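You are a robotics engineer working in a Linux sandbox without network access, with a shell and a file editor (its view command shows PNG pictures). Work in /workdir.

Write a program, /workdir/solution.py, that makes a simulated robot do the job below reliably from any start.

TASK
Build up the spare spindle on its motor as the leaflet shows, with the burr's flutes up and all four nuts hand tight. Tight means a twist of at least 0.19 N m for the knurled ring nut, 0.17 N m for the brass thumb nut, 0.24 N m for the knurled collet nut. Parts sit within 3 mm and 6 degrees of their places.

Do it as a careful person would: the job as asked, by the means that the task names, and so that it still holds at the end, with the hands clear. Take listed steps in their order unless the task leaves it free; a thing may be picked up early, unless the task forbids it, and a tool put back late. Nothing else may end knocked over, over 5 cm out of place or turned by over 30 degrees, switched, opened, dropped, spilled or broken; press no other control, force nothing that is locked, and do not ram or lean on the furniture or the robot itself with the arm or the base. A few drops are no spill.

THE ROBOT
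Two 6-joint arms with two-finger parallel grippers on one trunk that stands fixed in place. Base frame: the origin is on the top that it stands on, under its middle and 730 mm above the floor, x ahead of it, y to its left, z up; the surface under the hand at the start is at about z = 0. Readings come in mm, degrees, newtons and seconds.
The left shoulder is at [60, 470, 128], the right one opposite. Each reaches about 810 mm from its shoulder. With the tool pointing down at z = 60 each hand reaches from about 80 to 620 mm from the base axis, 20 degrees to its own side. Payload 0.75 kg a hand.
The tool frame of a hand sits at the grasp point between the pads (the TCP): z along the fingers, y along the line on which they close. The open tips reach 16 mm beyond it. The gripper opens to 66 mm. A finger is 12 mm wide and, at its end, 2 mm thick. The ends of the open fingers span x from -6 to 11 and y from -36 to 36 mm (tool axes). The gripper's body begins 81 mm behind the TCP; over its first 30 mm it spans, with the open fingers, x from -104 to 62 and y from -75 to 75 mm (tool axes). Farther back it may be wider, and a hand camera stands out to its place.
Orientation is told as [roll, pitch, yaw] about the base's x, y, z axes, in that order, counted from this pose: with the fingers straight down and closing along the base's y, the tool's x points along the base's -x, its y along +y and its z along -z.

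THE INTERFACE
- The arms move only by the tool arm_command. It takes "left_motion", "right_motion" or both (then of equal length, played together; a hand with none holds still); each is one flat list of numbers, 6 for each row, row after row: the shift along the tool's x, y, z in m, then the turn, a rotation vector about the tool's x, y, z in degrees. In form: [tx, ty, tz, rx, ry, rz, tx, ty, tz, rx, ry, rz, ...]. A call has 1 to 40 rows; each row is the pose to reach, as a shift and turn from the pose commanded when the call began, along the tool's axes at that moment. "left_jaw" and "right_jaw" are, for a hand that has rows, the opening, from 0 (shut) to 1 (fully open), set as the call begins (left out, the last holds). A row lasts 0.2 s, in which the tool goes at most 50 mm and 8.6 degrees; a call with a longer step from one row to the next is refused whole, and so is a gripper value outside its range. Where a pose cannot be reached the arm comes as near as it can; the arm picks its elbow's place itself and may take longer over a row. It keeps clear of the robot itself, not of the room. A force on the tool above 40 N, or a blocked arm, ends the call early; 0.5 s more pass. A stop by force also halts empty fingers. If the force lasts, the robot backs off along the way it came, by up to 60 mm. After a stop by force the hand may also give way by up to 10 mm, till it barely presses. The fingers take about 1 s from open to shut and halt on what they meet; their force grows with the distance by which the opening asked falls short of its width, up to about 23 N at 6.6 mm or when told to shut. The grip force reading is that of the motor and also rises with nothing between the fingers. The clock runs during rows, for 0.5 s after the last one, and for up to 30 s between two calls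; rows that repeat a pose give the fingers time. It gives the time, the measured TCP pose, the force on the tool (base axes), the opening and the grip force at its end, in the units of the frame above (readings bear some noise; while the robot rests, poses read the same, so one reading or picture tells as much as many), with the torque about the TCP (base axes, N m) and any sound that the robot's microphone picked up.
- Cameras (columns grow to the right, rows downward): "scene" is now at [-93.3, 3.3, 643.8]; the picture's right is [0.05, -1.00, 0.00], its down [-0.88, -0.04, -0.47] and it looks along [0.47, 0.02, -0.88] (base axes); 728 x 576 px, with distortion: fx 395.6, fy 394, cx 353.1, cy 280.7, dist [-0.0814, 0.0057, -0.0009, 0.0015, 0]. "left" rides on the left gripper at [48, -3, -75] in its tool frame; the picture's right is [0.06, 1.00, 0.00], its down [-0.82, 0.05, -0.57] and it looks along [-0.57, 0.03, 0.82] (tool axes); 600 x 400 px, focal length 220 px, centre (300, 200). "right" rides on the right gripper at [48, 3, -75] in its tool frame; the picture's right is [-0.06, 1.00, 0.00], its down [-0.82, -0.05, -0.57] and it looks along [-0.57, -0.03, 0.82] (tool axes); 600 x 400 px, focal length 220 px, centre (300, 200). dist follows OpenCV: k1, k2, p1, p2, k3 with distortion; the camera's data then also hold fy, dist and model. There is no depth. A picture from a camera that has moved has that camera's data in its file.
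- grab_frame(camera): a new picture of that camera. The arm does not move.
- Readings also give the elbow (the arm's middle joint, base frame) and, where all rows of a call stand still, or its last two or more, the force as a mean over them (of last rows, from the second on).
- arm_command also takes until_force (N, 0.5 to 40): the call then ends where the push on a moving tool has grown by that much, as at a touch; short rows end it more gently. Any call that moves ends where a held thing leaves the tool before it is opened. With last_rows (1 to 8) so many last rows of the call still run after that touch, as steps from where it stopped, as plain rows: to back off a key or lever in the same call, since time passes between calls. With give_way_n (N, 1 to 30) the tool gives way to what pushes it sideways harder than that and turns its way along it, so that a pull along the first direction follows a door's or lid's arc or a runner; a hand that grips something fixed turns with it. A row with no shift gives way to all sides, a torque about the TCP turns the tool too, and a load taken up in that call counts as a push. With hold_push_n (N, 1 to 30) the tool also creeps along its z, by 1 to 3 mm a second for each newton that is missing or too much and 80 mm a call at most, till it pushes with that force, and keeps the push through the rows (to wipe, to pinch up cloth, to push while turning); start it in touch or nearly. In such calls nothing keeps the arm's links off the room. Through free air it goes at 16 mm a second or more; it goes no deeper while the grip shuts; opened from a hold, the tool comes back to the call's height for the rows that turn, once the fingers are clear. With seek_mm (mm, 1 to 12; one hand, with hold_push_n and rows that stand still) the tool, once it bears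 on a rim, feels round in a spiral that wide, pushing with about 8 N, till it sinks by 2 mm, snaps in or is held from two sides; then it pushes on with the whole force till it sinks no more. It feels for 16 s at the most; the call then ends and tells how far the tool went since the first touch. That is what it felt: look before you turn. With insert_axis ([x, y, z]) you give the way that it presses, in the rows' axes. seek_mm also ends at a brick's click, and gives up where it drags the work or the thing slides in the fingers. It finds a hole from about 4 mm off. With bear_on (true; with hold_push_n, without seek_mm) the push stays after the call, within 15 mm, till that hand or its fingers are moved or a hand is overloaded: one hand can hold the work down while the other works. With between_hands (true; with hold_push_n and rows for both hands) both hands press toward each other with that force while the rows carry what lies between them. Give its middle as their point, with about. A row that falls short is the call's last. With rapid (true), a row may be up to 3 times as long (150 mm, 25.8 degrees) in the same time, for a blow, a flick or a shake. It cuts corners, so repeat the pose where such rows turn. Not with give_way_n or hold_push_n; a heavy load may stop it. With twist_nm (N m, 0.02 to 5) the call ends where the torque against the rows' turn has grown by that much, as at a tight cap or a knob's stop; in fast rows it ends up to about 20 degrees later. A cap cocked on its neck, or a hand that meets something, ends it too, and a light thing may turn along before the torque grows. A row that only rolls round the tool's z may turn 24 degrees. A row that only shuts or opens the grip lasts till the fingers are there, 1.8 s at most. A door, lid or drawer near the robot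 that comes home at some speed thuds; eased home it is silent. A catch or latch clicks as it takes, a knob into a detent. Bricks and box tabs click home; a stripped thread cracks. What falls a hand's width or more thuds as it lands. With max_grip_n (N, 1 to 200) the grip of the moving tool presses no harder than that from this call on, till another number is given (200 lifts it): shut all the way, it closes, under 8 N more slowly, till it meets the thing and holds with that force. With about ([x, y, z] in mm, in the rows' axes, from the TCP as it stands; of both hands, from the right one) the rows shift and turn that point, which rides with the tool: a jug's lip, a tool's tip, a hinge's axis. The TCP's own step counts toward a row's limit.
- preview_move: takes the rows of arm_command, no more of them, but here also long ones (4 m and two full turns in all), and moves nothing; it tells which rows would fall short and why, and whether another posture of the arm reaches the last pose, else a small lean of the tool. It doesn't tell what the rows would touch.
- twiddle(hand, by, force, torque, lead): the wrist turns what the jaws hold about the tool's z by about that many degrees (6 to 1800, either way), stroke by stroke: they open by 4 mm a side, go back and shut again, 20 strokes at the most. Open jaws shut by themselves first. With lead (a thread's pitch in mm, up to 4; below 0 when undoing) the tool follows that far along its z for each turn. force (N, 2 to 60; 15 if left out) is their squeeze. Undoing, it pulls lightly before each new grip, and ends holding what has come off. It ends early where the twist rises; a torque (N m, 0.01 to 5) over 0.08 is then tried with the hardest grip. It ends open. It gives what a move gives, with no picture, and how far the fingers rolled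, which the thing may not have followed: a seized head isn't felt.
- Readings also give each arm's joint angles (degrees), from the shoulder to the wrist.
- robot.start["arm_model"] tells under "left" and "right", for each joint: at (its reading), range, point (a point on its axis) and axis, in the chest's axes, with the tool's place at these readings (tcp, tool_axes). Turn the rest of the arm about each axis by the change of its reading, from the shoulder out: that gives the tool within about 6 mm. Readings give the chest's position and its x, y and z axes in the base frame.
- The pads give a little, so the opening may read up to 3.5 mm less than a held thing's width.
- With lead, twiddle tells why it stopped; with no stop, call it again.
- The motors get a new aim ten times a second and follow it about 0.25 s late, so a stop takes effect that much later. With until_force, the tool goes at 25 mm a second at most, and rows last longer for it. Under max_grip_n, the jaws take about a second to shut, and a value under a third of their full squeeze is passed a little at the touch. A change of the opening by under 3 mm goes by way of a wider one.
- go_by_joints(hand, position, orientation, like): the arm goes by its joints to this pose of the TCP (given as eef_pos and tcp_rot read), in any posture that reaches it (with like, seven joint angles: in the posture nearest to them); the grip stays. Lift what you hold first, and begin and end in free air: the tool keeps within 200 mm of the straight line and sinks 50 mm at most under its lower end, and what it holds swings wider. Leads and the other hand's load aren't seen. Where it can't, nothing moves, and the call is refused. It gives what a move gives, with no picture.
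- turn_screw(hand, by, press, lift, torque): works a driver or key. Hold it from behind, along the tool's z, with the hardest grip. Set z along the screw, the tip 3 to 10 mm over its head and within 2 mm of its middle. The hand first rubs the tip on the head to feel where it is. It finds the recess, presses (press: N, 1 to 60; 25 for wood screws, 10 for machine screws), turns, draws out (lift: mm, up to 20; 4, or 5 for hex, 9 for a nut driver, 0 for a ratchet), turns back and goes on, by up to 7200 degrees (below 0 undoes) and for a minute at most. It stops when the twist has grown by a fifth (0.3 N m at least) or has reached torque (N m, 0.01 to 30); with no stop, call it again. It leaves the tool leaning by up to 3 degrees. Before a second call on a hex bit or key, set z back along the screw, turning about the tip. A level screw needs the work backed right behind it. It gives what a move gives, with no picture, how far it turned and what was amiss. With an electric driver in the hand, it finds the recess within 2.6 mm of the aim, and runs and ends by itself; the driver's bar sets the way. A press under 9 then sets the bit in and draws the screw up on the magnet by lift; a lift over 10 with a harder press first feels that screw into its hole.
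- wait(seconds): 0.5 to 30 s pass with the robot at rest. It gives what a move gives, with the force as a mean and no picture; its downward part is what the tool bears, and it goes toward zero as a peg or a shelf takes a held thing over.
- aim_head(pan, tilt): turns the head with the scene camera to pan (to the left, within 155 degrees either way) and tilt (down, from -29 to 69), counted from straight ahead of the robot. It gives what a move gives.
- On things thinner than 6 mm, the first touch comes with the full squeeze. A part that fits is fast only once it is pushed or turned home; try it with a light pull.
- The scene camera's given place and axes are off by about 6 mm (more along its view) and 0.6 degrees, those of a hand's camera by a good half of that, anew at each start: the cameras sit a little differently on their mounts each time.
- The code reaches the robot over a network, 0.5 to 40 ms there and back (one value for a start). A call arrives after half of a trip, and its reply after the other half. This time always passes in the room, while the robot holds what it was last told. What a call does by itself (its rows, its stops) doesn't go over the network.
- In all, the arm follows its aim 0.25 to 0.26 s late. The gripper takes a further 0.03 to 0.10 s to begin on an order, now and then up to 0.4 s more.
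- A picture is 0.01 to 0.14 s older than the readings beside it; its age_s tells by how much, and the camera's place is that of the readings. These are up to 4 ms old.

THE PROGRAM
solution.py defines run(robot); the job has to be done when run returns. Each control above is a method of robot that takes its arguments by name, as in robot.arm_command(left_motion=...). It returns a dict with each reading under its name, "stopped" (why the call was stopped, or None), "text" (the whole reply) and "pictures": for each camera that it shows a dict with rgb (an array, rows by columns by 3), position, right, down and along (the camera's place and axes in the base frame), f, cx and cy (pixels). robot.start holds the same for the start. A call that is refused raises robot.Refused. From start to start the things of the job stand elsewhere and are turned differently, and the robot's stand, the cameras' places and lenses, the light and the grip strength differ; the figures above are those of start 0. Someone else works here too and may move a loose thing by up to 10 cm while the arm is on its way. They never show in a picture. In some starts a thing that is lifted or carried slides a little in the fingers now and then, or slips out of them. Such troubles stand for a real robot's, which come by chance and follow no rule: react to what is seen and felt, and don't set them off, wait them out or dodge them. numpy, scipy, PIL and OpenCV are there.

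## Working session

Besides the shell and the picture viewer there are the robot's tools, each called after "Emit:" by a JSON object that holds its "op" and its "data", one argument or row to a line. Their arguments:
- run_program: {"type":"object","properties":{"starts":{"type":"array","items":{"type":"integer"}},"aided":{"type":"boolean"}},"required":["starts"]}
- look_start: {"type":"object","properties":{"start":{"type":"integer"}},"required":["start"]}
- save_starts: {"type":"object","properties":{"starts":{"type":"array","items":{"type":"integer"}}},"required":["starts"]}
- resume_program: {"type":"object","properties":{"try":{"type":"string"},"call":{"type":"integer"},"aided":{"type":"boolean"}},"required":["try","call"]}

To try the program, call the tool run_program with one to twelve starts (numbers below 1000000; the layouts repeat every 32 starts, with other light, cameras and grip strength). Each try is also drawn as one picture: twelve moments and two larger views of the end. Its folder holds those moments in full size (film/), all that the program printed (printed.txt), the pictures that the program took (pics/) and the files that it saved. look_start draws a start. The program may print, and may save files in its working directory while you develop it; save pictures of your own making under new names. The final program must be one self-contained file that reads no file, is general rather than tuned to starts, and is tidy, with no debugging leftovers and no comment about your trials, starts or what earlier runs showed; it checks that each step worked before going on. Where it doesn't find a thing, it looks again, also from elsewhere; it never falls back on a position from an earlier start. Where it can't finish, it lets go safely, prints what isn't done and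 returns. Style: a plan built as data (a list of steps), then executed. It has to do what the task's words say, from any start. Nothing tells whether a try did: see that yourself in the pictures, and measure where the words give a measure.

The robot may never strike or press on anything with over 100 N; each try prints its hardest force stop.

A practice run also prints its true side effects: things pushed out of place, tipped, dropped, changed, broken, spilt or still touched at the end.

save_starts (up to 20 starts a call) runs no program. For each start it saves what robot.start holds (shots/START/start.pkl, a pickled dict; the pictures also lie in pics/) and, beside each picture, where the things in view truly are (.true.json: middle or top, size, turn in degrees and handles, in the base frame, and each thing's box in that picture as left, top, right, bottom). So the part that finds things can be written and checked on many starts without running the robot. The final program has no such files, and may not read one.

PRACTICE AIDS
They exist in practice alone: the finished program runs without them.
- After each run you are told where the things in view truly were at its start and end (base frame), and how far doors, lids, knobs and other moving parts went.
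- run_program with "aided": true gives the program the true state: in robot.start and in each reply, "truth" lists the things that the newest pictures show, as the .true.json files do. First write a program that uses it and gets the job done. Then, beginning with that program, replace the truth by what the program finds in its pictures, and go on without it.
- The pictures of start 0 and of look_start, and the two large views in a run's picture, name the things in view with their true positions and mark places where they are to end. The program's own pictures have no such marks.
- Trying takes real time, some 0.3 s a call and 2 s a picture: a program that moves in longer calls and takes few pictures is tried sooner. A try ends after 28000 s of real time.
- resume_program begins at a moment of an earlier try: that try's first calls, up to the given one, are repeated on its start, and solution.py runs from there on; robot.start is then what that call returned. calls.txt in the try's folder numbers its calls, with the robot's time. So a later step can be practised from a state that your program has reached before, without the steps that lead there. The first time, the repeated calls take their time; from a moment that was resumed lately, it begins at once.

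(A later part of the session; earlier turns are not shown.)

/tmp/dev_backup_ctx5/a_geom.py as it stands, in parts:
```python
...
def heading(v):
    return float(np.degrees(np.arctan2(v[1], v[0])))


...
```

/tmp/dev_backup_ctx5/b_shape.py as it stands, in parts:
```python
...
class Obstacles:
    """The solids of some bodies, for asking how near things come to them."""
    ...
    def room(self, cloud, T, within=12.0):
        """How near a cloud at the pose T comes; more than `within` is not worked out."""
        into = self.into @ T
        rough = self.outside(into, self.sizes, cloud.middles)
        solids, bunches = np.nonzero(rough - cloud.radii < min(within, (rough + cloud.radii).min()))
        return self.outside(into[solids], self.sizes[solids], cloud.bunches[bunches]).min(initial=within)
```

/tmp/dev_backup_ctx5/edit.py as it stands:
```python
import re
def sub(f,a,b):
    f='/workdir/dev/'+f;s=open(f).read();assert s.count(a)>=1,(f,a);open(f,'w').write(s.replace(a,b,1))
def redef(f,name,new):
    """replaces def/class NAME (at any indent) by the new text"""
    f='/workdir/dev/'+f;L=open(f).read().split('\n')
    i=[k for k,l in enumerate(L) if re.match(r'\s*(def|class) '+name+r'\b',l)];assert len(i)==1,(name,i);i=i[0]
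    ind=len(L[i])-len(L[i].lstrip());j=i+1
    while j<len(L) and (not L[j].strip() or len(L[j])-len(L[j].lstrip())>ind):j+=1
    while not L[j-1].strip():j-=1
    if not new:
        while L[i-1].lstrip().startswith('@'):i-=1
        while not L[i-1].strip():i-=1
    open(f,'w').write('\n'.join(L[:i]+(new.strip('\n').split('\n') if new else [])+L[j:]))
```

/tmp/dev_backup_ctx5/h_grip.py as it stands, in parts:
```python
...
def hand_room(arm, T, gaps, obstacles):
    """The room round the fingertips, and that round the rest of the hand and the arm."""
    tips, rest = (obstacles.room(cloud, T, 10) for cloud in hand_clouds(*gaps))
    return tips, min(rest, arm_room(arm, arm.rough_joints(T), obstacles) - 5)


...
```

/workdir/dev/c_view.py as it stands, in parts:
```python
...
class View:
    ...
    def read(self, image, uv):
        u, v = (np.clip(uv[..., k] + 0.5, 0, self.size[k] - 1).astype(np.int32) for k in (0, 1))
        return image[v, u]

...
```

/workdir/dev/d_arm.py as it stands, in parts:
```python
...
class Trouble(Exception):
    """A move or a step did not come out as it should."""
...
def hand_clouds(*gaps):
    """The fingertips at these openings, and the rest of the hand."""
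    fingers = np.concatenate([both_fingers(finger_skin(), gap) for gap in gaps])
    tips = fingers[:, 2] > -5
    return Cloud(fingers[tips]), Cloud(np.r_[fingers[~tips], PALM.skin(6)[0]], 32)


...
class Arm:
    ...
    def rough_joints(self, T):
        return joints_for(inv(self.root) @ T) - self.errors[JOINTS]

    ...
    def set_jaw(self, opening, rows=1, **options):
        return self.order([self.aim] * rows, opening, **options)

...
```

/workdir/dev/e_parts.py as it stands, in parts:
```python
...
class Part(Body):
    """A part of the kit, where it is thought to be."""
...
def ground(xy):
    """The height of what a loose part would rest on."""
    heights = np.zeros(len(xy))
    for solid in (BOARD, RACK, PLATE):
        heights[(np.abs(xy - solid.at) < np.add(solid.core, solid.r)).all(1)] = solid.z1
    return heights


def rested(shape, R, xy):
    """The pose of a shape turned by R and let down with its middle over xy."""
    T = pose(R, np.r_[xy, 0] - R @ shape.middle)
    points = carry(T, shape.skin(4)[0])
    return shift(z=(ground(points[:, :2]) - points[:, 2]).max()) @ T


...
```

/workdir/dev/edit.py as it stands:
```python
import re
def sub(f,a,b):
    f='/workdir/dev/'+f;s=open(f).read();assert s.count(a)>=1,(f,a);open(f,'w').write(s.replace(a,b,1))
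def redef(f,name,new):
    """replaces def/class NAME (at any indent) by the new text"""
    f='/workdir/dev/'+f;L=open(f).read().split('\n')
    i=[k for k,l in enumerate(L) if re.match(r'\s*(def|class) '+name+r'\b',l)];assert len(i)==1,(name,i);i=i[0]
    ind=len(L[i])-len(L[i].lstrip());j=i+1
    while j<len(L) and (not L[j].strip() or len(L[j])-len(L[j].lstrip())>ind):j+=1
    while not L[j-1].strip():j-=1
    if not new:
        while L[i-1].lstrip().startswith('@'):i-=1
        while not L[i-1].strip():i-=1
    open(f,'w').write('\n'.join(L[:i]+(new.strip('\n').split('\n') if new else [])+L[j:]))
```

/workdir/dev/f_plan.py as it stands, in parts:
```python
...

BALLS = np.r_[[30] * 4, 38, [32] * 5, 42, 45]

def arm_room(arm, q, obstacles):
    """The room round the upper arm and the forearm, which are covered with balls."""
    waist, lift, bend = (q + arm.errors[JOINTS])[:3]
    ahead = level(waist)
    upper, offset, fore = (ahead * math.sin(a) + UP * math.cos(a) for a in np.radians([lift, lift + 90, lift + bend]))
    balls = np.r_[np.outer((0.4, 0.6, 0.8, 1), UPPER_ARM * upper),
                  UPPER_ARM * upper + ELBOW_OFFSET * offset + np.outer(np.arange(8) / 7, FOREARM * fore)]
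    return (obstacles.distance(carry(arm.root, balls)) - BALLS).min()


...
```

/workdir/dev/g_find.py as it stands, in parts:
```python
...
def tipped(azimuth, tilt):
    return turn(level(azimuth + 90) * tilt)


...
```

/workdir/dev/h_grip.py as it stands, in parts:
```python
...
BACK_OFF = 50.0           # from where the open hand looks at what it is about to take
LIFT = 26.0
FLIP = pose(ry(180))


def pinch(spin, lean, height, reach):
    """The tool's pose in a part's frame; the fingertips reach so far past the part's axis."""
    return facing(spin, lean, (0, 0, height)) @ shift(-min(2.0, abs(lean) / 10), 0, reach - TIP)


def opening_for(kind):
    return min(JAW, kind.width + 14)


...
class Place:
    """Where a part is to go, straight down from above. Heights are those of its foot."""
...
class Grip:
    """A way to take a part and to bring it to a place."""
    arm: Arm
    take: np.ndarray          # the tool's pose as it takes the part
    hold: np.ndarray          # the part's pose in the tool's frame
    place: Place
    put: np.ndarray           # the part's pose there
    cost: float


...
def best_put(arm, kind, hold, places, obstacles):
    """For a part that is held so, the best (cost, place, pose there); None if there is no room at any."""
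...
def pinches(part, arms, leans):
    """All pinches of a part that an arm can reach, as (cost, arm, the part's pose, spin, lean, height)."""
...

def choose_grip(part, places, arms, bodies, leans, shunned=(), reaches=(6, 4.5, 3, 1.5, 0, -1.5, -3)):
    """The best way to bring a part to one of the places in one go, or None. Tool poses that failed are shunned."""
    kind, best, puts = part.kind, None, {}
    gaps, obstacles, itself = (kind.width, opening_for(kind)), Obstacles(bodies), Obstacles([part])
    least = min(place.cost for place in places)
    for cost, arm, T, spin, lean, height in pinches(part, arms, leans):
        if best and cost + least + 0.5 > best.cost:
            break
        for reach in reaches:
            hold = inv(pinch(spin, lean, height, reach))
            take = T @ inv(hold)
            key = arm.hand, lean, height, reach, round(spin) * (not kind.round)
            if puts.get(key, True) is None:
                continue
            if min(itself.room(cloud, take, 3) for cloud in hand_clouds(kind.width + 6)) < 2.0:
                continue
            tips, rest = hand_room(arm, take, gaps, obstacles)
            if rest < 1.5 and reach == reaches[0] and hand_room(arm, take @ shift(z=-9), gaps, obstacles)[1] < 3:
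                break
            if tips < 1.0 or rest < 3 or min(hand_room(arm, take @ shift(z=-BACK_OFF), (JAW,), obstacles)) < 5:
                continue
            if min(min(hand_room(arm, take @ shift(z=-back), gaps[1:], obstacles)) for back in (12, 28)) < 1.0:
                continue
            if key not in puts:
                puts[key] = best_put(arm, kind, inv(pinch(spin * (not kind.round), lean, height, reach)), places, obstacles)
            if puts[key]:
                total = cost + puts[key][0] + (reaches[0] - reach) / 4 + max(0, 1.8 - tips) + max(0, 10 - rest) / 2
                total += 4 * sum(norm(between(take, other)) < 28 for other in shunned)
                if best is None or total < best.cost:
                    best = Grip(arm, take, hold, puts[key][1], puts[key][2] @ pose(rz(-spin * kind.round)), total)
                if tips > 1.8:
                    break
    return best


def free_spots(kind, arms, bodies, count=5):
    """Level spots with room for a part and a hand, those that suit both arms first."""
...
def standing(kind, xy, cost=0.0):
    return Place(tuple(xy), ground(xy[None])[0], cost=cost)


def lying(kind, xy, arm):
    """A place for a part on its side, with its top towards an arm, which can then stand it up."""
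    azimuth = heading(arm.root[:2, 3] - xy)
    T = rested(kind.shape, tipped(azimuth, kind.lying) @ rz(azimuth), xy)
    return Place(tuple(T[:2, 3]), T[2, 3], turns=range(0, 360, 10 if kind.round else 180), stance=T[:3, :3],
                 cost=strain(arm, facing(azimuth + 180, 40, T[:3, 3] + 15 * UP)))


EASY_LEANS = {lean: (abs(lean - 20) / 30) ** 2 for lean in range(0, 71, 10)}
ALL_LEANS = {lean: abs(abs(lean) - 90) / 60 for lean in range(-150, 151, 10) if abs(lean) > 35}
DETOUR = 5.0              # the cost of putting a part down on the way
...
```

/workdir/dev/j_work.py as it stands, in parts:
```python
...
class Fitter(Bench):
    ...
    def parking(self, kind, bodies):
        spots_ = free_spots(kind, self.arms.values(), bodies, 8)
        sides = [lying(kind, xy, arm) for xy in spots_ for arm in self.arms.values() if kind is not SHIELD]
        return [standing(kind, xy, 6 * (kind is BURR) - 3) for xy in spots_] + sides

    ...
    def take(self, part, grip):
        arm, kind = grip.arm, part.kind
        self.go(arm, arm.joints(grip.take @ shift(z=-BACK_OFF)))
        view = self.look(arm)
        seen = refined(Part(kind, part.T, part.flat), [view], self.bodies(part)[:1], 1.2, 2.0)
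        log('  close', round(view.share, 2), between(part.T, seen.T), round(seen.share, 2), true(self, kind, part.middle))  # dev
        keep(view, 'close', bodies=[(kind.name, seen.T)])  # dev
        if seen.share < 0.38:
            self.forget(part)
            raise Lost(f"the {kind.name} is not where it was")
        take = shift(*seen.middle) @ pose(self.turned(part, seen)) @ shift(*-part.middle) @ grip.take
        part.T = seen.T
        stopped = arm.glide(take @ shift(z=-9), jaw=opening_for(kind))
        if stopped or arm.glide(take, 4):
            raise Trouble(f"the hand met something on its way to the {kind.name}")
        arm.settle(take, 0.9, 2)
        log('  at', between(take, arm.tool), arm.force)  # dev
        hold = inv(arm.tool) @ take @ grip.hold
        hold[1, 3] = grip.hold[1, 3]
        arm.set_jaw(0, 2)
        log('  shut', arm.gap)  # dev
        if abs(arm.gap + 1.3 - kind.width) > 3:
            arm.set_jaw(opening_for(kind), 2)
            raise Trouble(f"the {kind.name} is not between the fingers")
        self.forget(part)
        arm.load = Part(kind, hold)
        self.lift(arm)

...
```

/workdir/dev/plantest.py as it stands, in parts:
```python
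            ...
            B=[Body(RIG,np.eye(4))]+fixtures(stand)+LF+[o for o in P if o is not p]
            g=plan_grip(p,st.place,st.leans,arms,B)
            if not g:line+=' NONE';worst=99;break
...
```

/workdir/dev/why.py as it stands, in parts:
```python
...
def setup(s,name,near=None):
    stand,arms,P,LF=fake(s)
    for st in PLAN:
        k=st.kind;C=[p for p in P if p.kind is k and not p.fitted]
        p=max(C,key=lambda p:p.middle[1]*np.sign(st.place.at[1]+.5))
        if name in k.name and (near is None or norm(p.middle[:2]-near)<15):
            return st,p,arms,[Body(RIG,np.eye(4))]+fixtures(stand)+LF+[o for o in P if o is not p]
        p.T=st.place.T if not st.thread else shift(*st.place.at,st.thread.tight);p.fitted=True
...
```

```bash
cd /workdir/dev; python - <<'EOF'
from edit import *
sub('f_plan.py',"BALLS = np.r_[[30] * 4, 38,","BALLS = np.r_[[30] * 3, 38,")
sub('f_plan.py',"np.outer((0.4, 0.6, 0.8, 1), UPPER_ARM * upper)","np.outer((0.6, 0.8, 1), UPPER_ARM * upper)")
EOF
export OPENBLAS_NUM_THREADS=1; (timeout 550 python plantest.py $(seq 0 2 31) > /tmp/pa.txt 2>&1 &  timeout 550 python plantest.py $(seq 1 2 31) > /tmp/pb.txt 2>&1; wait); cat /tmp/pa.txt /tmp/pb.txt | cut -c1-250
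```

```text
layout 0 -240.0 13
2   brass thumb nut     [-150. -206.] 180 | r c29.3 lean 140 world 40 to [ -13. -187.] 90 | r c14.5 lean 50 world 42 to [-183.   60.] 0 | r c0.3 lean -0 world 0
layout 2 -290.0 21
4   nose housing        [188. 367.] 90 | l c7.5 lean 70 world 20
4   brass thumb nut     [  36. -196.] 0 | r c5.3 lean 10 world 10 to [-183. -132.] 0 | l c0.0 lean -0 world 0
layout 4 -290.0 14
6   end shield          [ 16. 182.] 0 | l c7.9 lean 30 world 30
6   brass thumb nut     [ 156. -143.] 0 | r c5.7 lean 10 world 10 to [-183. -132.] 0 | l c0.0 lean -0 world 0
layout 6 -290.0 12
layout 8 -290.0 15
10   end shield          [-144.  138.] 8 | l c7.9 lean 30 world 22
10   brass thumb nut     [  29. -126.] 0 | r c5.3 lean 10 world 10 to [-183. -132.] 0 | l c0.0 lean -0 world 0
layout 10 -290.0 19
12   end shield          [ 27. 166.] 0 | l c8.0 lean 30 world 30
12   brass thumb nut     [ -72. -324.] 0 | r c5.6 lean -0 world 0 to [-183. -132.] 0 | l c0.0 lean -0 world 0
layout 12 -290.0 18
14   steel dowel         [ 162. -264.] 90 | r c18.4 lean 110 world 20 to [ -84. -171.] 90 | r c7.2 lean 70 world 20
14   nose housing        [-36. 405.] 90 | l c9.2 lean 70 world 20
14   brass thumb nut     [ -17. -123.] 0 | r c5.6 lean 10 world 10 to [-183. -132.] 0 | l c0.0 lean -0 world 0
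layout 14 -290.0 31
16   steel dowel         [ 162. -262.] 0 | r c9.7 lean 40 world 40
16   brass thumb nut     [95. 43.] 0 | l c6.6 lean 20 world 20 to [-183. -132.] 0 | r c0.4 lean -0 world 0
16   knurled collet nut  [ 171. -299.] 90 | r c13.5 lean 100 world 10 to [-231. -216.] 90 | r c5.4 lean 50 world 42
layout 16 -290.0 22
layout 18 -240.0 12
20   end shield          [-82. 386.] 6 | l c11.4 lean 30 world 34
20   nose housing        [-198.   83.] 90 | l c13.2 lean 90 world 0 to [-231.  170.] 90 | l c12.9 lean 90 world 0 to [-231.  170.] 90 | l c12.9 lean 90 world 0 to [-231.  170.] 90 | l c12.9 lean 90 world 0 to [-231.  170.] 90 | l c12.9 lean 90 world 
20   brass thumb nut     [134. -46.] 0 | r c5.3 lean 10 world 10 to [-183. -132.] 0 | l c0.0 lean -0 world 0
20   brass thumb nut     [ 159. -268.] 90 | r c24.0 lean 100 world 10 to [ -85. -211.] 90 | r c11.8 lean 50 world 40 to [ -15. -180.] 0 | r c0.3 lean -0 world 0
layout 20 -290.0 86
22   steel dowel         [  43. -252.] 0 | l c7.8 lean 50 world 50
22   brass spacer        [-108.  375.] 0 | l c7.5 lean 20 world 20
22   brass thumb nut     [ -74. -287.] 0 | r c5.5 lean -0 world 0 to [-183.   60.] 0 | l c0.0 lean -0 world 0
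layout 22 -290.0 15
24   end shield          [171. 316.] 10 | l c8.1 lean 30 world 24
24   brass thumb nut     [98. 13.] 0 | l c6.9 lean 10 world 10 to [-183.   60.] 0 | r c0.3 lean -0 world 0
layout 24 -290.0 15
26   steel dowel         [ 161. -129.] 90 | r c17.8 lean 110 world 20 to [ -84. -171.] 90 | r c7.6 lean 70 world 20
26   brass thumb nut     [174.  -9.] 0 | l c5.7 lean 10 world 10 to [-183. -132.] 0 | l c0.0 lean -0 world 0
layout 26 -290.0 20
28   ball bearing        [-213.  308.] 0 | l c11.6 lean 20 world 20
28   nose housing        [-206.  170.] 90 | l c7.8 lean 70 world 20
28   brass thumb nut     [ 156. -201.] 0 | r c5.6 lean 10 world 10 to [-183. -132.] 0 | l c0.0 lean -0 world 0
28   spring collet       [159. -95.] 84 NONE
layout 28 -290.0 23
layout 30 -290.0 9
1   brass thumb nut     [  93. -331.] 0 | r c5.8 lean 10 world 10 to [ -87. -132.] 0 | l c0.3 lean -0 world 0
layout 1 -190.0 17
3   steel dowel         [-132. -279.] 90 | r c11.6 lean 50 world 40
3   end shield          [-151.  264.] 7 | l c8.8 lean 30 world 23
3   brass thumb nut     [ 85. -98.] 0 | r c5.6 lean 10 world 10 to [-183.   60.] 0 | l c0.0 lean -0 world 0
layout 3 -290.0 22
5   end shield          [ 84. 191.] 0 | l c9.0 lean 40 world 40
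5   brass thumb nut     [  64. -188.] 0 | r c5.8 lean 10 world 10 to [-183.   60.] 0 | l c0.0 lean -0 world 0
5   brass thumb nut     [ 155. -295.] 56 | r c14.3 lean 60 world 4 to [ -87. -204.] 0 | r c0.3 lean -0 world 0
layout 5 -290.0 17
layout 7 -290.0 14
9   brass thumb nut     [-130.  100.] 90 | l c18.3 lean 60 world 33 to [-231. -204.] 0 | r c0.3 lean -0 world 0
layout 9 -290.0 17
11   nose housing        [-110.  336.] 20 NONE
layout 11 -290.0 23
13   nose housing        [-135.  253.] 90 | l c8.3 lean 50 world 40
13   brass thumb nut     [-148. -222.] 0 | r c6.5 lean 20 world 20 to [201.  12.] 0 | l c0.0 lean -0 world 0
layout 13 -240.0 21
15   ball bearing        [-112.  293.] 0 | l c8.6 lean 30 world 30
15   brass thumb nut     [  56. -208.] 0 | r c7.6 lean 30 world 30 to [-87. 156.] 0 | l c0.0 lean -0 world 0
15   dust ring           [-102. -369.] 0 | r c7.7 lean 20 world 20
layout 15 -190.0 18
17   brass thumb nut     [ 156. -279.] 0 | r c6.4 lean 10 world 10 to [-183. -132.] 0 | l c0.0 lean -0 world 0
layout 17 -290.0 18
19   brass thumb nut     [ -99. -220.] 0 | r c5.3 lean 10 world 10 to [-183. -132.] 0 | l c0.0 lean -0 world 0
layout 19 -290.0 15
21   end shield          [-25. 192.] 0 | l c7.5 lean 30 world 30
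21   brass thumb nut     [161.  20.] 90 | l c16.2 lean 50 world 42 to [-183. -132.] 0 | l c0.0 lean -0 world 0
layout 21 -290.0 14
23   steel dowel         [ 161. -113.] 90 | r c15.6 lean 100 world 10 to [-231. -219.] 90 | r c11.1 lean 70 world 25
23   end shield          [-144.  206.] 8 | l c9.6 lean 30 world 25
23   nose housing        [212. -20.] 90 | l c16.5 lean 110 world 20 to [-231.  170.] 90 | l c12.9 lean 90 world 0 to [-231.  170.] 90 | l c12.9 lean 90 world 0 to [-231.  170.] 90 | l c12.9 lean 90 world 0 to [-231.  170.] 90 | l c12.9 lean 90 world 
23   brass thumb nut     [ -96. -218.] 0 | r c5.3 lean 10 world 10 to [-183. -132.] 0 | l c0.0 lean -0 world 0
layout 23 -290.0 71
25   brass thumb nut     [157.  24.] 0 | l c6.0 lean 10 world 10 to [-183.   60.] 0 | r c0.3 lean -0 world 0
layout 25 -290.0 11
27   end shield          [ 64. 311.] 0 | l c12.1 lean 30 world 30
27   brass spacer        [-153.  293.] 0 | l c11.8 lean 20 world 20
27   brass thumb nut     [  40. -103.] 0 | r c5.8 lean 20 world 20 to [201.  36.] 0 | l c0.0 lean -0 world 0
layout 27 -190.0 41
29   nose housing        [219. 181.] 90 | l c12.7 lean 90 world 0 to [-234.  194.] 90 | l c12.5 lean 90 world 0 to [-234.  194.] 90 | l c12.5 lean 90 world 0 to [-234.  194.] 90 | l c12.5 lean 90 world 0 to [-234.  194.] 90 | l c12.5 lean 90 world 0 
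29   spring collet       [160.  36.] 84 | l c19.5 lean -100 world 22 to [209.  23.] 84 | l c8.5 lean 60 world 28
layout 29 -240.0 29
31   brass thumb nut     [   1. -350.] 45 | r c10.0 lean 30 world 15 to [-87. 156.] 0 | l c0.3 lean -0 world 0
layout 31 -190.0 10
```

```bash
cd /workdir/dev; export OPENBLAS_NUM_THREADS=1; N=14 python why.py 11 housing; N=14 python why.py 28 "spring collet";  N=8 python why.py 20 housing
```

```text
[-110.  336.   46.] 19.999999999999993 [array([ 167., -300.,    6.]), array([ 167., -300.,    0.])] [-230.  440.  128.]
314 pinches
1.1 left az -45 lean -40 [-42. -16. 139.   1.  77.   2.] tips 10.0 rig rest 10.0 rig back 10.0 rig
1.2 left az -45 lean -50 [-42.  -8. 135.   1.  83.   2.] tips 10.0 rig rest 10.0 rig back 10.0 rig
1.3 left az -45 lean -60 [-43.   0. 131.   1.  89.   2.] tips 10.0 rig rest 10.0 rig back 10.0 rig
1.5 left az -45 lean -40 [-42. -13. 140.   1.  73.   2.] tips 10.0 rig rest 10.0 rig back 10.0 rig
1.6 left az -45 lean -50 [-43.  -5. 135.   1.  80.   2.] tips 10.0 rig rest 10.0 rig back 10.0 rig
1.6 left az -45 lean -70 [-43.   8. 127.   2.  95.   1.] tips 10.0 rig rest 10.0 rig back 10.0 rig
1.7 left az -45 lean -60 [-43.   3. 130.   1.  86.   2.] tips 10.0 rig rest 10.0 rig back 10.0 rig
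1.9 left az -33 lean -40 [-33. -16. 139.  -6.  77.   1.] tips 10.0 rig rest 10.0 rig back 10.0 rig
1.9 left az -45 lean -80 [-43.  15. 123.   2. 101.   1.] tips 10.0 rig rest 10.0 rig back 10.0 rig
1.9 left az -45 lean -40 [-42. -11. 140.   1.  71.   2.] tips 10.0 rig rest 10.0 rig back 10.0 rig
2.0 left az -45 lean -50 [-43.  -3. 135.   1.  78.   2.] tips 10.0 rig rest 10.0 rig back 10.0 rig
2.0 left az -45 lean -70 [-43.  11. 126.   2.  93.   1.] tips 10.0 rig rest 10.0 rig back 10.0 rig
2.0 left az -34 lean -50 [-33.  -8. 135.  -5.  83.   1.] tips 10.0 rig rest 10.0 rig back 10.0 rig
2.0 left az -57 lean -40 [-51. -17. 140.   8.  77.   4.] tips 10.0 rig rest 10.0 rig back 10.0 rig
[159.  -95.    7.4] 84.0 [array([ 188., -301.,    6.]), array([ 188., -301.,    0.])] [-230.  440.  128.]
54 pinches
0.3 right az 1 lean -90 [45. 53. 45.  4. 86. 44.] tips -1.5 rig rest -1.4 sheet back 5.2 sheet
0.5 right az 1 lean -80 [48. 45. 59. -3. 73. 48.] tips -1.5 rig rest 10.0 rig back 10.0 rig
1.0 right az 1 lean -70 [ 51.  40.  70. -12.  61.  55.] tips -2.6 rig rest 10.0 rig back 10.0 rig
1.7 right az 1 lean -60 [ 54.  37.  78. -24.  52.  66.] tips -2.6 rig rest 10.0 rig back 10.0 rig
2.5 right az -179 lean 80 [  48.   45.   60.   -3.   72. -132.] tips -1.7 rig rest 10.0 rig back 10.0 rig
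2.5 right az 1 lean -50 [ 57.  35.  85. -40.  47.  81.] tips -3.3 rig rest -6.6 nose housing back -4.4 brass thumb nut
2.5 right az -179 lean 70 [  51.   40.   71.  -12.   61. -124.] tips -2.9 rig rest 10.0 rig back 10.0 rig
2.6 right az -179 lean 60 [  54.   37.   79.  -24.   52. -113.] tips -3.1 rig rest 9.2 rig back 10.0 rig
2.6 right az -179 lean 90 [  45.   52.   47.    4.   85. -136.] tips -1.8 rig rest 10.0 rig back 10.0 rig
2.6 right az -179 lean 50 [ 57.  35.  86. -40.  46. -98.] tips -3.8 rig rest -8.4 nose housing back -4.5 brass thumb nut
2.7 right az 1 lean -90 [41. 43. 65. 17. 67. 35.] tips -2.3 rig rest -1.5 sheet back 0.1 sheet
2.8 right az -2 lean -80 [44. 38. 75. 10. 54. 40.] tips -3.3 rig rest 7.6 sheet back 10.0 rig
2.9 right az -5 lean -70 [47. 33. 84. -1. 43. 50.] tips -4.0 rig rest 6.1 rig back 10.0 rig
3.1 right az 3 lean -100 [39. 51. 52. 22. 82. 33.] tips -1.6 rig rest -1.5 sheet back -1.4 sheet
[-198.     83.     28.93] 90.00000000000001 [array([ 190., -304.,    6.]), array([ 190., -304.,    0.])] [-230.  440.  128.]
437 pinches
0.3 left az -159 lean 90 [-89.  12. 113.   0.  56.  70.] tips 10.0 rig rest 10.0 rig back 10.0 rig
0.7 left az -159 lean 80 [-94.  14. 109.  10.  61.  59.] tips 10.0 rig rest 10.0 rig back 7.5 fix
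0.8 left az -159 lean 90 [-87.  11. 114.   0.  56.  72.] tips 10.0 rig rest 10.0 rig back 10.0 rig
0.8 right az 21 lean -80 [ 93.  49.  50. -10.  79.  73.] tips 10.0 rig rest -29.6 fix back -36.9 fix
0.9 left az -159 lean 100 [-83.  10. 115. -12.  53.  83.] tips 10.0 rig rest 10.0 rig back 10.0 rig
1.0 left az 21 lean -100 [-83.  10. 116. -12.  53. -97.] tips 10.0 rig rest 10.0 rig back 10.0 rig
1.0 left az 21 lean -90 [ -88.   11.  113.    0.   56. -110.] tips 10.0 rig rest 10.0 rig back 10.0 rig
1.2 left az -159 lean 80 [-92.  13. 111.  11.  60.  61.] tips 10.0 rig rest 10.0 rig back 10.0 rig
```

```bash
cd /workdir; python - <<'EOF'
import cv2,glob
ims=[]
for s in (11,28):
    f=glob.glob(f'shots/{s}/pics/*scene*.png')[0];ims.append(cv2.imread(f))
import numpy as np
cv2.imwrite('/tmp/m.png',np.hstack(ims))
EOF
```

```text
(no output)
```

View /tmp/m.png

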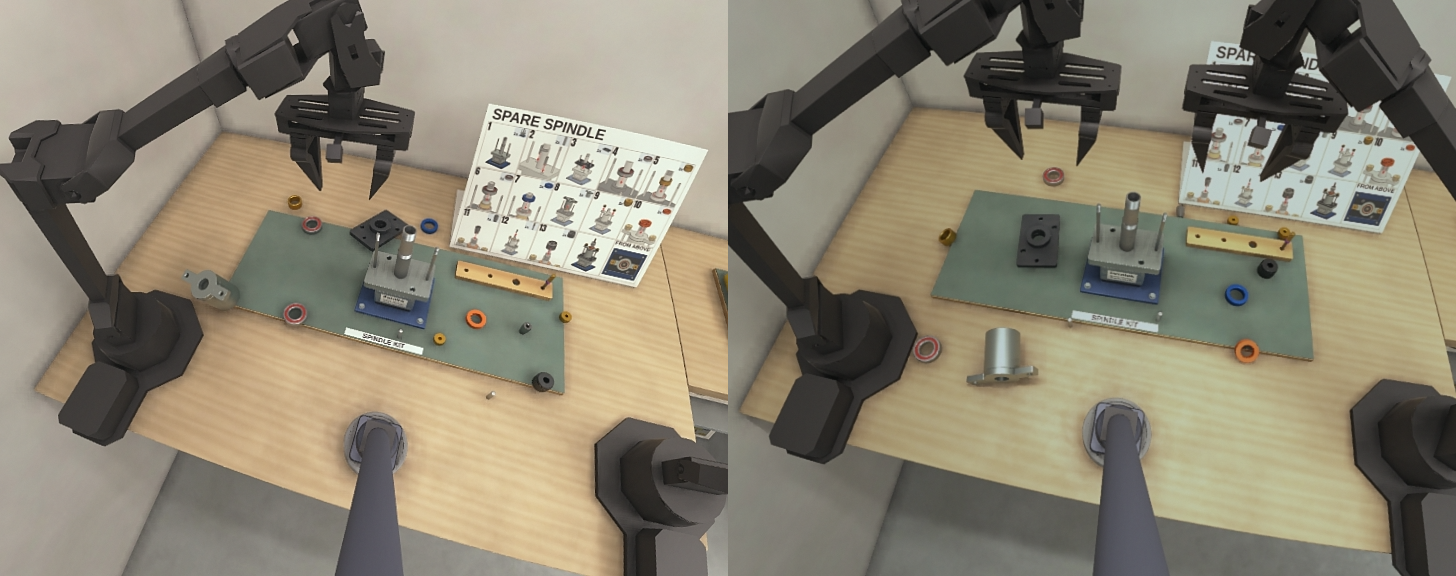

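```bash
cd /workdir/dev; export OPENBLAS_NUM_THREADS=1; cat > /tmp/t.py <<'EOF'
import sys;sys.path.insert(0,'/workdir/dev')
from why import *
for s in (20,29):
    st,p,arms,B=setup(s,'housing');k=p.kind;O=Obstacles(B)
    for a in arms:
        for spin in (0,90,180,270,30,60,120,150):
          for lean in (50,60,70,80,90):
            for h in k.heights:
                hold=inv(pinch(spin,lean,h,3));w=best_put(a,k,hold,[st.place],O)
                if w and (spin%180==0 or lean==70):print(s,a.hand,spin,lean,h,round(w[0],1),a.rough_joints(w[2]@inv(hold)).round())
    for xy in free_spots(k,arms,B):
        for a in arms:
            side=lying(k,xy,a)
            if side.cost<4:
                g=choose_grip(Part(k,side.T),[st.place],arms,B,EASY_LEANS);print(xy,a.hand,round(side.cost,1),g and round(g.cost,1))
EOF
python /tmp/t.py
```

```text
20 left 0 50 64 3.8 [-81.  20.  87.  52.  73. -97.]
20 left 0 50 48 3.9 [-81.  21.  88.  53.  71. -99.]
20 left 0 50 38 4.0 [ -81.   21.   89.   53.   70. -101.]
20 left 0 50 30 4.1 [ -81.   22.   90.   54.   70. -102.]
20 left 0 60 64 2.7 [ -84.   21.   91.   63.   74. -106.]
20 left 0 60 48 2.8 [ -84.   22.   92.   64.   73. -109.]
20 left 0 60 38 2.9 [ -84.   23.   93.   64.   73. -110.]
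20 left 0 60 30 3.0 [ -84.   24.   93.   65.   72. -111.]
20 left 0 70 64 2.9 [ -86.   23.   94.   74.   78. -115.]
20 left 0 70 48 3.1 [ -86.   25.   95.   74.   77. -117.]
20 left 0 70 38 3.2 [ -86.   26.   95.   75.   77. -119.]
20 left 0 70 30 3.3 [ -86.   27.   96.   75.   76. -120.]
20 left 0 80 64 6.5 [ -87.   27.   96.   83.   82. -122.]
20 left 0 80 48 6.7 [ -87.   28.   97.   83.   82. -124.]
20 left 0 80 38 6.7 [ -87.   29.   97.   84.   82. -126.]
20 left 0 80 30 6.8 [ -87.   30.   97.   84.   82. -127.]
20 left 90 70 64 4.0 [ -46.    6.  120. -101.   41.  122.]
20 left 90 70 48 4.3 [ -46.    8.  121. -104.   42.  127.]
20 left 90 70 38 4.5 [ -46.    9.  122. -106.   43.  130.]
20 left 90 70 30 4.6 [ -46.   10.  122. -108.   43.  132.]
20 left 180 50 64 3.8 [-81.  20.  87.  52.  73. -97.]
20 left 180 50 48 3.9 [-81.  21.  88.  53.  71. -99.]
20 left 180 50 38 4.0 [ -81.   21.   89.   53.   70. -101.]
20 left 180 50 30 4.1 [ -81.   22.   90.   54.   70. -102.]
20 left 180 60 64 2.7 [ -84.   21.   91.   63.   74. -106.]
20 left 180 60 48 2.8 [ -84.   22.   92.   64.   73. -109.]
20 left 180 60 38 2.9 [ -84.   23.   93.   64.   73. -110.]
20 left 180 60 30 3.0 [ -84.   24.   93.   65.   72. -111.]
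20 left 180 70 64 2.9 [ -86.   23.   94.   74.   78. -115.]
20 left 180 70 48 3.1 [ -86.   25.   95.   74.   77. -117.]
20 left 180 70 38 3.2 [ -86.   26.   95.   75.   77. -119.]
20 left 180 70 30 3.3 [ -86.   27.   96.   75.   76. -120.]
20 left 180 80 64 6.5 [ -87.   27.   96.   83.   82. -122.]
20 left 180 80 48 6.7 [ -87.   28.   97.   83.   82. -124.]
20 left 180 80 38 6.7 [ -87.   29.   97.   84.   82. -126.]
20 left 180 80 30 6.8 [ -87.   30.   97.   84.   82. -127.]
20 left 270 70 64 4.0 [ -46.    6.  120. -101.   41.  122.]
20 left 270 70 48 4.3 [ -46.    8.  121. -104.   42.  127.]
20 left 270 70 38 4.5 [ -46.    9.  122. -106.   43.  130.]
20 left 270 70 30 4.6 [ -46.   10.  122. -108.   43.  132.]
20 left 60 70 64 5.1 [-39.  21.  98. -76.  73. 115.]
20 left 60 70 48 5.3 [-39.  22.  99. -77.  72. 118.]
20 left 60 70 38 5.4 [-39.  23. 100. -77.  72. 119.]
20 left 60 70 30 5.5 [-39.  24. 100. -78.  72. 121.]
20 right 0 50 64 3.9 [ 82.  32.  67. -51.  78.  92.]
20 right 0 50 48 3.9 [ 82.  32.  69. -51.  77.  94.]
20 right 0 50 38 3.9 [ 82.  33.  70. -52.  76.  95.]
20 right 0 50 30 3.9 [ 82.  33.  71. -52.  75.  96.]
20 right 0 60 64 2.3 [ 85.  32.  72. -62.  79. 100.]
20 right 0 60 48 2.4 [ 85.  33.  73. -62.  77. 102.]
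20 right 0 60 38 2.5 [ 85.  34.  74. -62.  77. 103.]
20 right 0 60 30 2.6 [ 85.  34.  75. -63.  76. 104.]
20 right 0 70 64 2.6 [ 86.  34.  75. -72.  80. 107.]
20 right 0 70 48 2.8 [ 86.  35.  76. -72.  80. 110.]
20 right 0 70 38 2.9 [ 86.  36.  77. -73.  79. 111.]
20 right 0 70 30 2.9 [ 86.  37.  78. -73.  79. 112.]
20 right 90 70 64 3.8 [  53.   13.  110.  102.   36. -119.]
20 right 90 70 48 4.1 [  53.   15.  111.  106.   36. -124.]
20 right 90 70 38 4.4 [  53.   16.  111.  108.   37. -126.]
20 right 90 70 30 4.5 [  53.   17.  112.  109.   37. -129.]
20 right 180 50 64 3.9 [ 82.  32.  67. -51.  78.  92.]
20 right 180 50 48 3.9 [ 82.  32.  69. -51.  77.  94.]
20 right 180 50 38 3.9 [ 82.  33.  70. -52.  76.  95.]
20 right 180 50 30 3.9 [ 82.  33.  71. -52.  75.  96.]
20 right 180 60 64 2.3 [ 85.  32.  72. -62.  79. 100.]
20 right 180 60 48 2.4 [ 85.  33.  73. -62.  77. 102.]
20 right 180 60 38 2.5 [ 85.  34.  74. -62.  77. 103.]
20 right 180 60 30 2.6 [ 85.  34.  75. -63.  76. 104.]
20 right 180 70 64 2.6 [ 86.  34.  75. -72.  80. 107.]
20 right 180 70 48 2.8 [ 86.  35.  76. -72.  80. 110.]
20 right 180 70 38 2.9 [ 86.  36.  77. -73.  79. 111.]
20 right 180 70 30 2.9 [ 86.  37.  78. -73.  79. 112.]
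20 right 270 70 64 3.8 [  53.   13.  110.  102.   36. -119.]
20 right 270 70 48 4.1 [  53.   15.  111.  106.   36. -124.]
20 right 270 70 38 4.4 [  53.   16.  111.  108.   37. -126.]
20 right 270 70 30 4.5 [  53.   17.  112.  109.   37. -129.]
20 right 120 70 64 4.8 [  45.   27.   87.   77.   69. -109.]
20 right 120 70 48 5.0 [  45.   29.   88.   78.   68. -112.]
20 right 120 70 38 5.1 [  45.   30.   89.   78.   68. -113.]
20 right 120 70 30 5.2 [  45.   30.   89.   79.   68. -115.]
[-231. -204.] left 0.1 7.0
[-231.  132.] right 0.5 15.2
29 left 90 70 64 4.4 [ -53.    1.  127. -109.   36.  127.]
29 left 90 70 48 4.8 [ -53.    3.  128. -113.   38.  132.]
29 left 90 70 38 5.0 [ -53.    4.  129. -115.   39.  136.]
29 left 90 70 30 5.2 [ -53.    5.  129. -117.   39.  138.]
29 left 270 70 64 4.4 [ -53.    1.  127. -109.   36.  127.]
29 left 270 70 48 4.8 [ -53.    3.  128. -113.   38.  132.]
29 left 270 70 38 5.0 [ -53.    4.  129. -115.   39.  136.]
29 left 270 70 30 5.2 [ -53.    5.  129. -117.   39.  138.]
29 left 60 70 64 5.3 [-44.  15. 108. -79.  68. 118.]
29 left 60 70 48 5.5 [-44.  16. 109. -81.  68. 121.]
29 left 60 70 38 5.6 [-44.  17. 109. -81.  67. 123.]
29 left 60 70 30 5.7 [-44.  18. 110. -82.  67. 124.]
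29 left 120 70 64 10.5 [ -73.   -3.  132.  145.   22. -151.]
29 right 90 70 64 4.9 [  59.    9.  116.  111.   31. -125.]
29 right 90 70 48 5.1 [  59.   11.  117.  115.   32. -131.]
29 right 90 70 38 5.2 [  59.   12.  118.  118.   33. -134.]
29 right 90 70 30 5.3 [  59.   13.  118.  120.   34. -136.]
29 right 270 70 64 4.9 [  59.    9.  116.  111.   31. -125.]
29 right 270 70 48 5.1 [  59.   11.  117.  115.   32. -131.]
29 right 270 70 38 5.2 [  59.   12.  118.  118.   33. -134.]
29 right 270 70 30 5.3 [  59.   13.  118.  120.   34. -136.]
29 right 60 70 64 9.9 [  76.    7.  119. -134.   21.  142.]
29 right 60 70 48 9.8 [  76.    9.  120. -139.   24.  147.]
29 right 60 70 38 9.8 [  76.   10.  121. -142.   25.  150.]
29 right 60 70 30 9.8 [  76.   11.  122. -144.   26.  152.]
29 right 120 70 64 5.1 [  49.   22.   97.   80.   64. -112.]
29 right 120 70 48 5.3 [  49.   23.   98.   81.   64. -115.]
29 right 120 70 38 5.4 [  49.   24.   98.   82.   63. -117.]
29 right 120 70 30 5.5 [  49.   25.   99.   83.   63. -118.]
[-231.  156.] right 0.0 15.2
```

```bash
cd /workdir/dev; python - <<'EOF'
from edit import *
redef('h_grip.py','plan_grip','''def cheapest(*grips):
    return min(filter(None, grips), key=lambda grip: grip.cost, default=None)


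def plan_grip(part, place, leans, arms, bodies, shunned=()):
    """The next grip that gets a part to its place: straight there, or first to where it can be taken better."""
    kind = part.kind

    def direct(part, *more):
        return choose_grip(part, [place], arms, bodies, leans, *more)

    def standing_up(part, *more):
        return choose_grip(part, stops, arms, bodies, EASY_LEANS, *more)

    def priced(places, *ways):
        """Those places from which the part can go on, with what that costs."""
        for stop in places:
            onward = cheapest(*(way(Part(kind, stop.T)) for way in ways))
            stop.cost = DETOUR + onward.cost if onward else np.inf
        return [stop for stop in places if stop.cost < np.inf]

    stops = sides = None
    for spare in SPARES:
        best = direct(part, shunned, spare)
        if not best or best.cost > 10:
            stops = stops or priced([standing(kind, xy) for xy in free_spots(kind, arms, bodies)], direct)
            best = cheapest(best, standing_up(part, shunned, spare))
        if part.T[2, 2] < 0.9 and (not best or best.cost > 14):
            sides = sides or priced(lying_places(kind, arms, bodies), direct, standing_up)
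            best = cheapest(best, choose_grip(part, sides, arms, bodies, ALL_LEANS, shunned, spare))
        if best:
            return best
    return None
''')
redef('h_grip.py','lying','''def lying_places(kind, arms, bodies):
    """Places for a part on its side, with its top towards an arm, which can then stand it up."""
    places = []
    for arm in arms:
        for xy in free_spots(kind, [arm], bodies, 3):
            azimuth = heading(arm.root[:2, 3] - xy)
            T = rested(kind.shape, tipped(azimuth, kind.lying) @ rz(azimuth), xy)
            places.append(Place(tuple(T[:2, 3]), T[2, 3], turns=range(0, 360, 10 if kind.round else 180), stance=T[:3, :3]))
    return places
''')
sub('h_grip.py',"for lean in range(0, 71, 10)}","for lean in range(-30, 71, 10)}")
sub('h_grip.py','''def opening_for(kind):
    return min(JAW, kind.width + 14)''','''def opening_for(kind, spare=SPARES[0]):
    return min(JAW, kind.width + spare)''')
sub('h_grip.py',"LIFT = 26.0\n","LIFT = 26.0\nSPARES = (14.0, 7.0)      # by which the jaws open wider than a part: as a rule, and in a tight spot\nREACHES = (6, 4.5, 3, 1.5, 0, -1.5, -3)\n")
sub('h_grip.py',"shunned=(), reaches=(6, 4.5, 3, 1.5, 0, -1.5, -3)):","shunned=(), spare=SPARES[0]):")
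s=open('h_grip.py').read().replace('in reaches:','in REACHES:').replace('reaches[0]','REACHES[0]');open('h_grip.py','w').write(s)
sub('h_grip.py',"gaps, obstacles, itself = (kind.width, opening_for(kind)), Obstacles(bodies), Obstacles([part])\n    least = min(place.cost for place in places)\n    for cost, arm, T, spin, lean, height in pinches(part, arms, leans):",
"gaps, obstacles, itself = (kind.width, opening_for(kind, spare)), Obstacles(bodies), Obstacles([part])\n    least = min((place.cost for place in places), default=None)\n    for cost, arm, T, spin, lean, height in pinches(part, arms, leans) if places else ():")
sub('h_grip.py',"best = Grip(arm, take, hold, puts[key][1],","best = Grip(arm, take, gaps[1], hold, puts[key][1],")
sub('h_grip.py',"    hold: np.ndarray          # the part's pose","    opening: float\n    hold: np.ndarray          # the part's pose")
sub('j_work.py',"jaw=opening_for(kind))","jaw=grip.opening)")
sub('j_work.py',"arm.set_jaw(opening_for(kind), 2)\n            raise Trouble(f\"the {kind.name} is not between","arm.set_jaw(grip.opening, 2)\n            raise Trouble(f\"the {kind.name} is not between")
sub('j_work.py','''        spots_ = free_spots(kind, self.arms.values(), bodies, 8)
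        sides = [lying(kind, xy, arm) for xy in spots_ for arm in self.arms.values() if kind is not SHIELD]
        return [standing(kind, xy, 6 * (kind is BURR) - 3) for xy in spots_] + sides''','''        places = [standing(kind, xy, 6 * (kind is BURR) - 3) for xy in free_spots(kind, self.arms.values(), bodies, 8)]
        return places + (lying_places(kind, self.arms.values(), bodies) if kind is not SHIELD else [])''')
EOF
export OPENBLAS_NUM_THREADS=1; (timeout 550 python plantest.py 2 9 11 14 16 20 21 > /tmp/pa.txt 2>&1 &  timeout 550 python plantest.py 3 23 26 27 28 29 31 > /tmp/pb.txt 2>&1; wait); cat /tmp/pa.txt /tmp/pb.txt | cut -c1-250
```

```text
2   brass thumb nut     [-150. -206.] 180 | l c30.9 lean -140 world 40 to [-10. 223.] 90 | l c19.6 lean 50 world 42 to [ -15. -180.] 0 | r c0.3 lean -0 world 0
layout 2 -290.0 58
9   brass thumb nut     [-130.  100.] 90 | l c18.3 lean 60 world 33 to [-231. -204.] 0 | r c0.3 lean -0 world 0
layout 9 -290.0 31
11   nose housing        [-110.  336.] 20 NONE
layout 11 -290.0 29
14   steel dowel         [ 162. -264.] 90 | r c15.8 lean -110 world 20 to [-231. -237.] 90 | r c5.9 lean 60 world 30
14   nose housing        [-36. 405.] 90 | l c9.2 lean 70 world 20
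14   brass thumb nut     [ -17. -123.] 0 | r c5.6 lean 10 world 10 to [-183. -132.] 0 | l c0.0 lean -0 world 0
layout 14 -290.0 42
16   steel dowel         [ 162. -262.] 0 | r c9.7 lean 40 world 40
16   brass thumb nut     [95. 43.] 0 | l c6.5 lean -10 world 10 to [-183.   60.] 0 | r c0.3 lean -0 world 0
16   knurled collet nut  [ 171. -299.] 90 | r c19.1 lean -90 world 0 to [ -33. -170.] 90 | r c10.5 lean 40 world 52
layout 16 -290.0 43
20   end shield          [-82. 386.] 6 | l c11.4 lean 30 world 34
20   nose housing        [-198.   83.] 90 | l c14.2 lean 90 world 0 to [ -4. 216.] 90 | l c8.0 lean 70 world 20
20   brass thumb nut     [134. -46.] 0 | r c5.3 lean 10 world 10 to [-183. -132.] 0 | l c0.0 lean -0 world 0
20   brass thumb nut     [ 159. -268.] 90 | r c26.8 lean -90 world 0 to [ -84. -149.] 90 | r c18.3 lean 40 world 52 to [-183.   60.] 0 | r c0.3 lean -0 world 0
layout 20 -290.0 109
21   end shield          [-25. 192.] 0 | l c7.5 lean 30 world 30
21   brass thumb nut     [161.  20.] 90 | l c16.2 lean 50 world 42 to [-183. -132.] 0 | l c0.0 lean -0 world 0
layout 21 -290.0 31
3   steel dowel         [-132. -279.] 90 | r c11.6 lean 50 world 40
3   end shield          [-151.  264.] 7 | l c8.8 lean 30 world 23
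3   brass thumb nut     [ 85. -98.] 0 | r c5.6 lean 10 world 10 to [-183.   60.] 0 | l c0.0 lean -0 world 0
layout 3 -290.0 39
23   steel dowel         [ 161. -113.] 90 | r c14.0 lean -100 world 10 to [-231. -237.] 90 | r c6.5 lean 60 world 30
23   end shield          [-144.  206.] 8 | l c9.6 lean 30 world 25
23   nose housing        [212. -20.] 90 | l c16.8 lean 110 world 20 to [ -4. 216.] 90 | l c8.0 lean 70 world 20
23   brass thumb nut     [ -96. -218.] 0 | r c5.3 lean 10 world 10 to [-183. -132.] 0 | l c0.0 lean -0 world 0
layout 23 -290.0 63
26   steel dowel         [ 161. -129.] 90 | r c14.7 lean -100 world 10 to [ -78. -288.] 90 | r c5.9 lean 50 world 40
26   brass thumb nut     [174.  -9.] 0 | l c5.7 lean 10 world 10 to [-183. -132.] 0 | l c0.0 lean -0 world 0
layout 26 -290.0 36
27   end shield          [ 64. 311.] 0 | l c12.1 lean 30 world 30
27   brass spacer        [-153.  293.] 0 | l c11.8 lean 20 world 20
27   brass thumb nut     [  40. -103.] 0 | r c5.8 lean 20 world 20 to [201.  36.] 0 | l c0.0 lean -0 world 0
layout 27 -190.0 66
28   ball bearing        [-213.  308.] 0 | l c10.3 lean -30 world 30
28   nose housing        [-206.  170.] 90 | l c7.8 lean 70 world 20
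28   brass thumb nut     [ 156. -201.] 0 | r c5.6 lean 10 world 10 to [-183. -132.] 0 | l c0.0 lean -0 world 0
28   spring collet       [159. -95.] 84 NONE
layout 28 -290.0 56
29   nose housing        [219. 181.] 90 | l c14.7 lean 90 world 0 to [ -7. 289.] 90 | l c8.9 lean 50 world 40
29   spring collet       [160.  36.] 84 | l c22.7 lean -100 world 22 to [ 91. 171.] 84 | l c12.3 lean 60 world 28
layout 29 -240.0 53
31   brass thumb nut     [   1. -350.] 45 | r c10.0 lean 30 world 15 to [-87. 156.] 0 | l c0.3 lean -0 world 0
layout 31 -190.0 22
```

```bash
cd /workdir/dev; python - <<'EOF'
from edit import *
sub('h_grip.py',"stops = stops or priced([standing(kind, xy) for xy in free_spots(kind, arms, bodies)], direct)","stops = stops or priced(standing_places(kind, arms, bodies), direct)")
redef('h_grip.py','standing','''def standing_places(kind, arms, bodies):
    """Places for a part on its foot: some for both arms, and one that is handy for each."""
    spots_ = free_spots(kind, arms, bodies, 4) + [xy for arm in arms for xy in free_spots(kind, [arm], bodies, 1)]
    return [Place(tuple(xy), ground(xy[None])[0]) for xy in spots_]
''')
sub('j_work.py','''        places = [standing(kind, xy, 6 * (kind is BURR) - 3) for xy in free_spots(kind, self.arms.values(), bodies, 8)]
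        return places + (lying_places(kind, self.arms.values(), bodies) if kind is not SHIELD else [])''','''        places = standing_places(kind, self.arms.values(), bodies)
        for side in lying_places(kind, self.arms.values(), bodies) if kind is not SHIELD else ():
            side.cost = -3 if kind is BURR else 3
            places.append(side)
        return places''')
EOF
export OPENBLAS_NUM_THREADS=1; cat > /tmp/t.py <<'EOF'
import sys;sys.path.insert(0,'/workdir/dev')
from why import *
st,p,arms,B=setup(11,'housing');g=plan_grip(p,st.place,st.leans,arms,B);print(g and (g.cost,g.place.at))
st,p,arms,B=setup(28,'spring collet');k=p.kind;O=Obstacles(B)
print(p.T)
for sd in lying_places(k,arms,B):
    g=choose_grip(Part(k,sd.T),[st.place],arms,B,EASY_LEANS);g2=choose_grip(p,[sd],arms,B,ALL_LEANS,(),7);print(np.round(sd.at),g and g.cost,g2 and g2.cost)
for cost,arm,T,spin,lean,h in pinches(p,arms,ALL_LEANS)[:4]:
    for reach in REACHES:
        take=T@pinch(spin,lean,h,reach);print(lean,reach,np.round(hand_room(arm,take,(17,24),O),1),np.round([min(Obstacles([p]).room(c,take,3) for c in hand_clouds(23))],1))
EOF
python /tmp/t.py
```

```text
None
[[ -0.1    0.01  -0.99 172.43]
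 [ -0.    -1.    -0.01 -94.84]
 [ -0.99  -0.     0.1    5.99]
 [  0.     0.     0.     1.  ]]
[ -5. 219.] 12.57815519982365 None
[116. 221.] 12.024075213626416 None
[-80. 193.] 13.099221300095037 None
[ -79. -289.] 13.55758258731856 None
[ -81. -216.] 12.435481491444254 None
[ -82. -144.] 12.374035085564481 None
-90 6 [-2.1 -1.4] [3.]
-90 4.5 [-1.7 -1.4] [3.]
-90 3 [-1.5 -1.4] [3.]
-90 1.5 [-1.3 -1.1] [3.]
-90 0 [-0.8 -1.4] [3.]
-90 -1.5 [-0.7 -1.5] [3.]
-90 -3 [-0.3 -1.2] [3.]
-80 6 [-2.1 10. ] [3.]
-80 4.5 [-2.2 10. ] [3.]
-80 3 [-1.4 10. ] [3.]
-80 1.5 [-1.5 10. ] [3.]
-80 0 [-1.4 10. ] [3.]
-80 -1.5 [-0.9 10. ] [3.]
-80 -3 [-1. 10.] [3.]
-70 6 [-2.9 10. ] [3.]
-70 4.5 [-2.2 10. ] [3.]
-70 3 [-2.6 10. ] [3.]
-70 1.5 [-1.6 10. ] [3.]
-70 0 [-1.9 10. ] [3.]
-70 -1.5 [-1.1 10. ] [3.]
-70 -3 [-1.3 10. ] [3.]
-60 6 [-3.2  8. ] [3.]
-60 4.5 [-3.   9.4] [3.]
-60 3 [-2.6 10. ] [3.]
-60 1.5 [-2.7 10. ] [3.]
-60 0 [-2. 10.] [3.]
-60 -1.5 [-2.5 10. ] [3.]
-60 -3 [-1.4 10. ] [3.]
```

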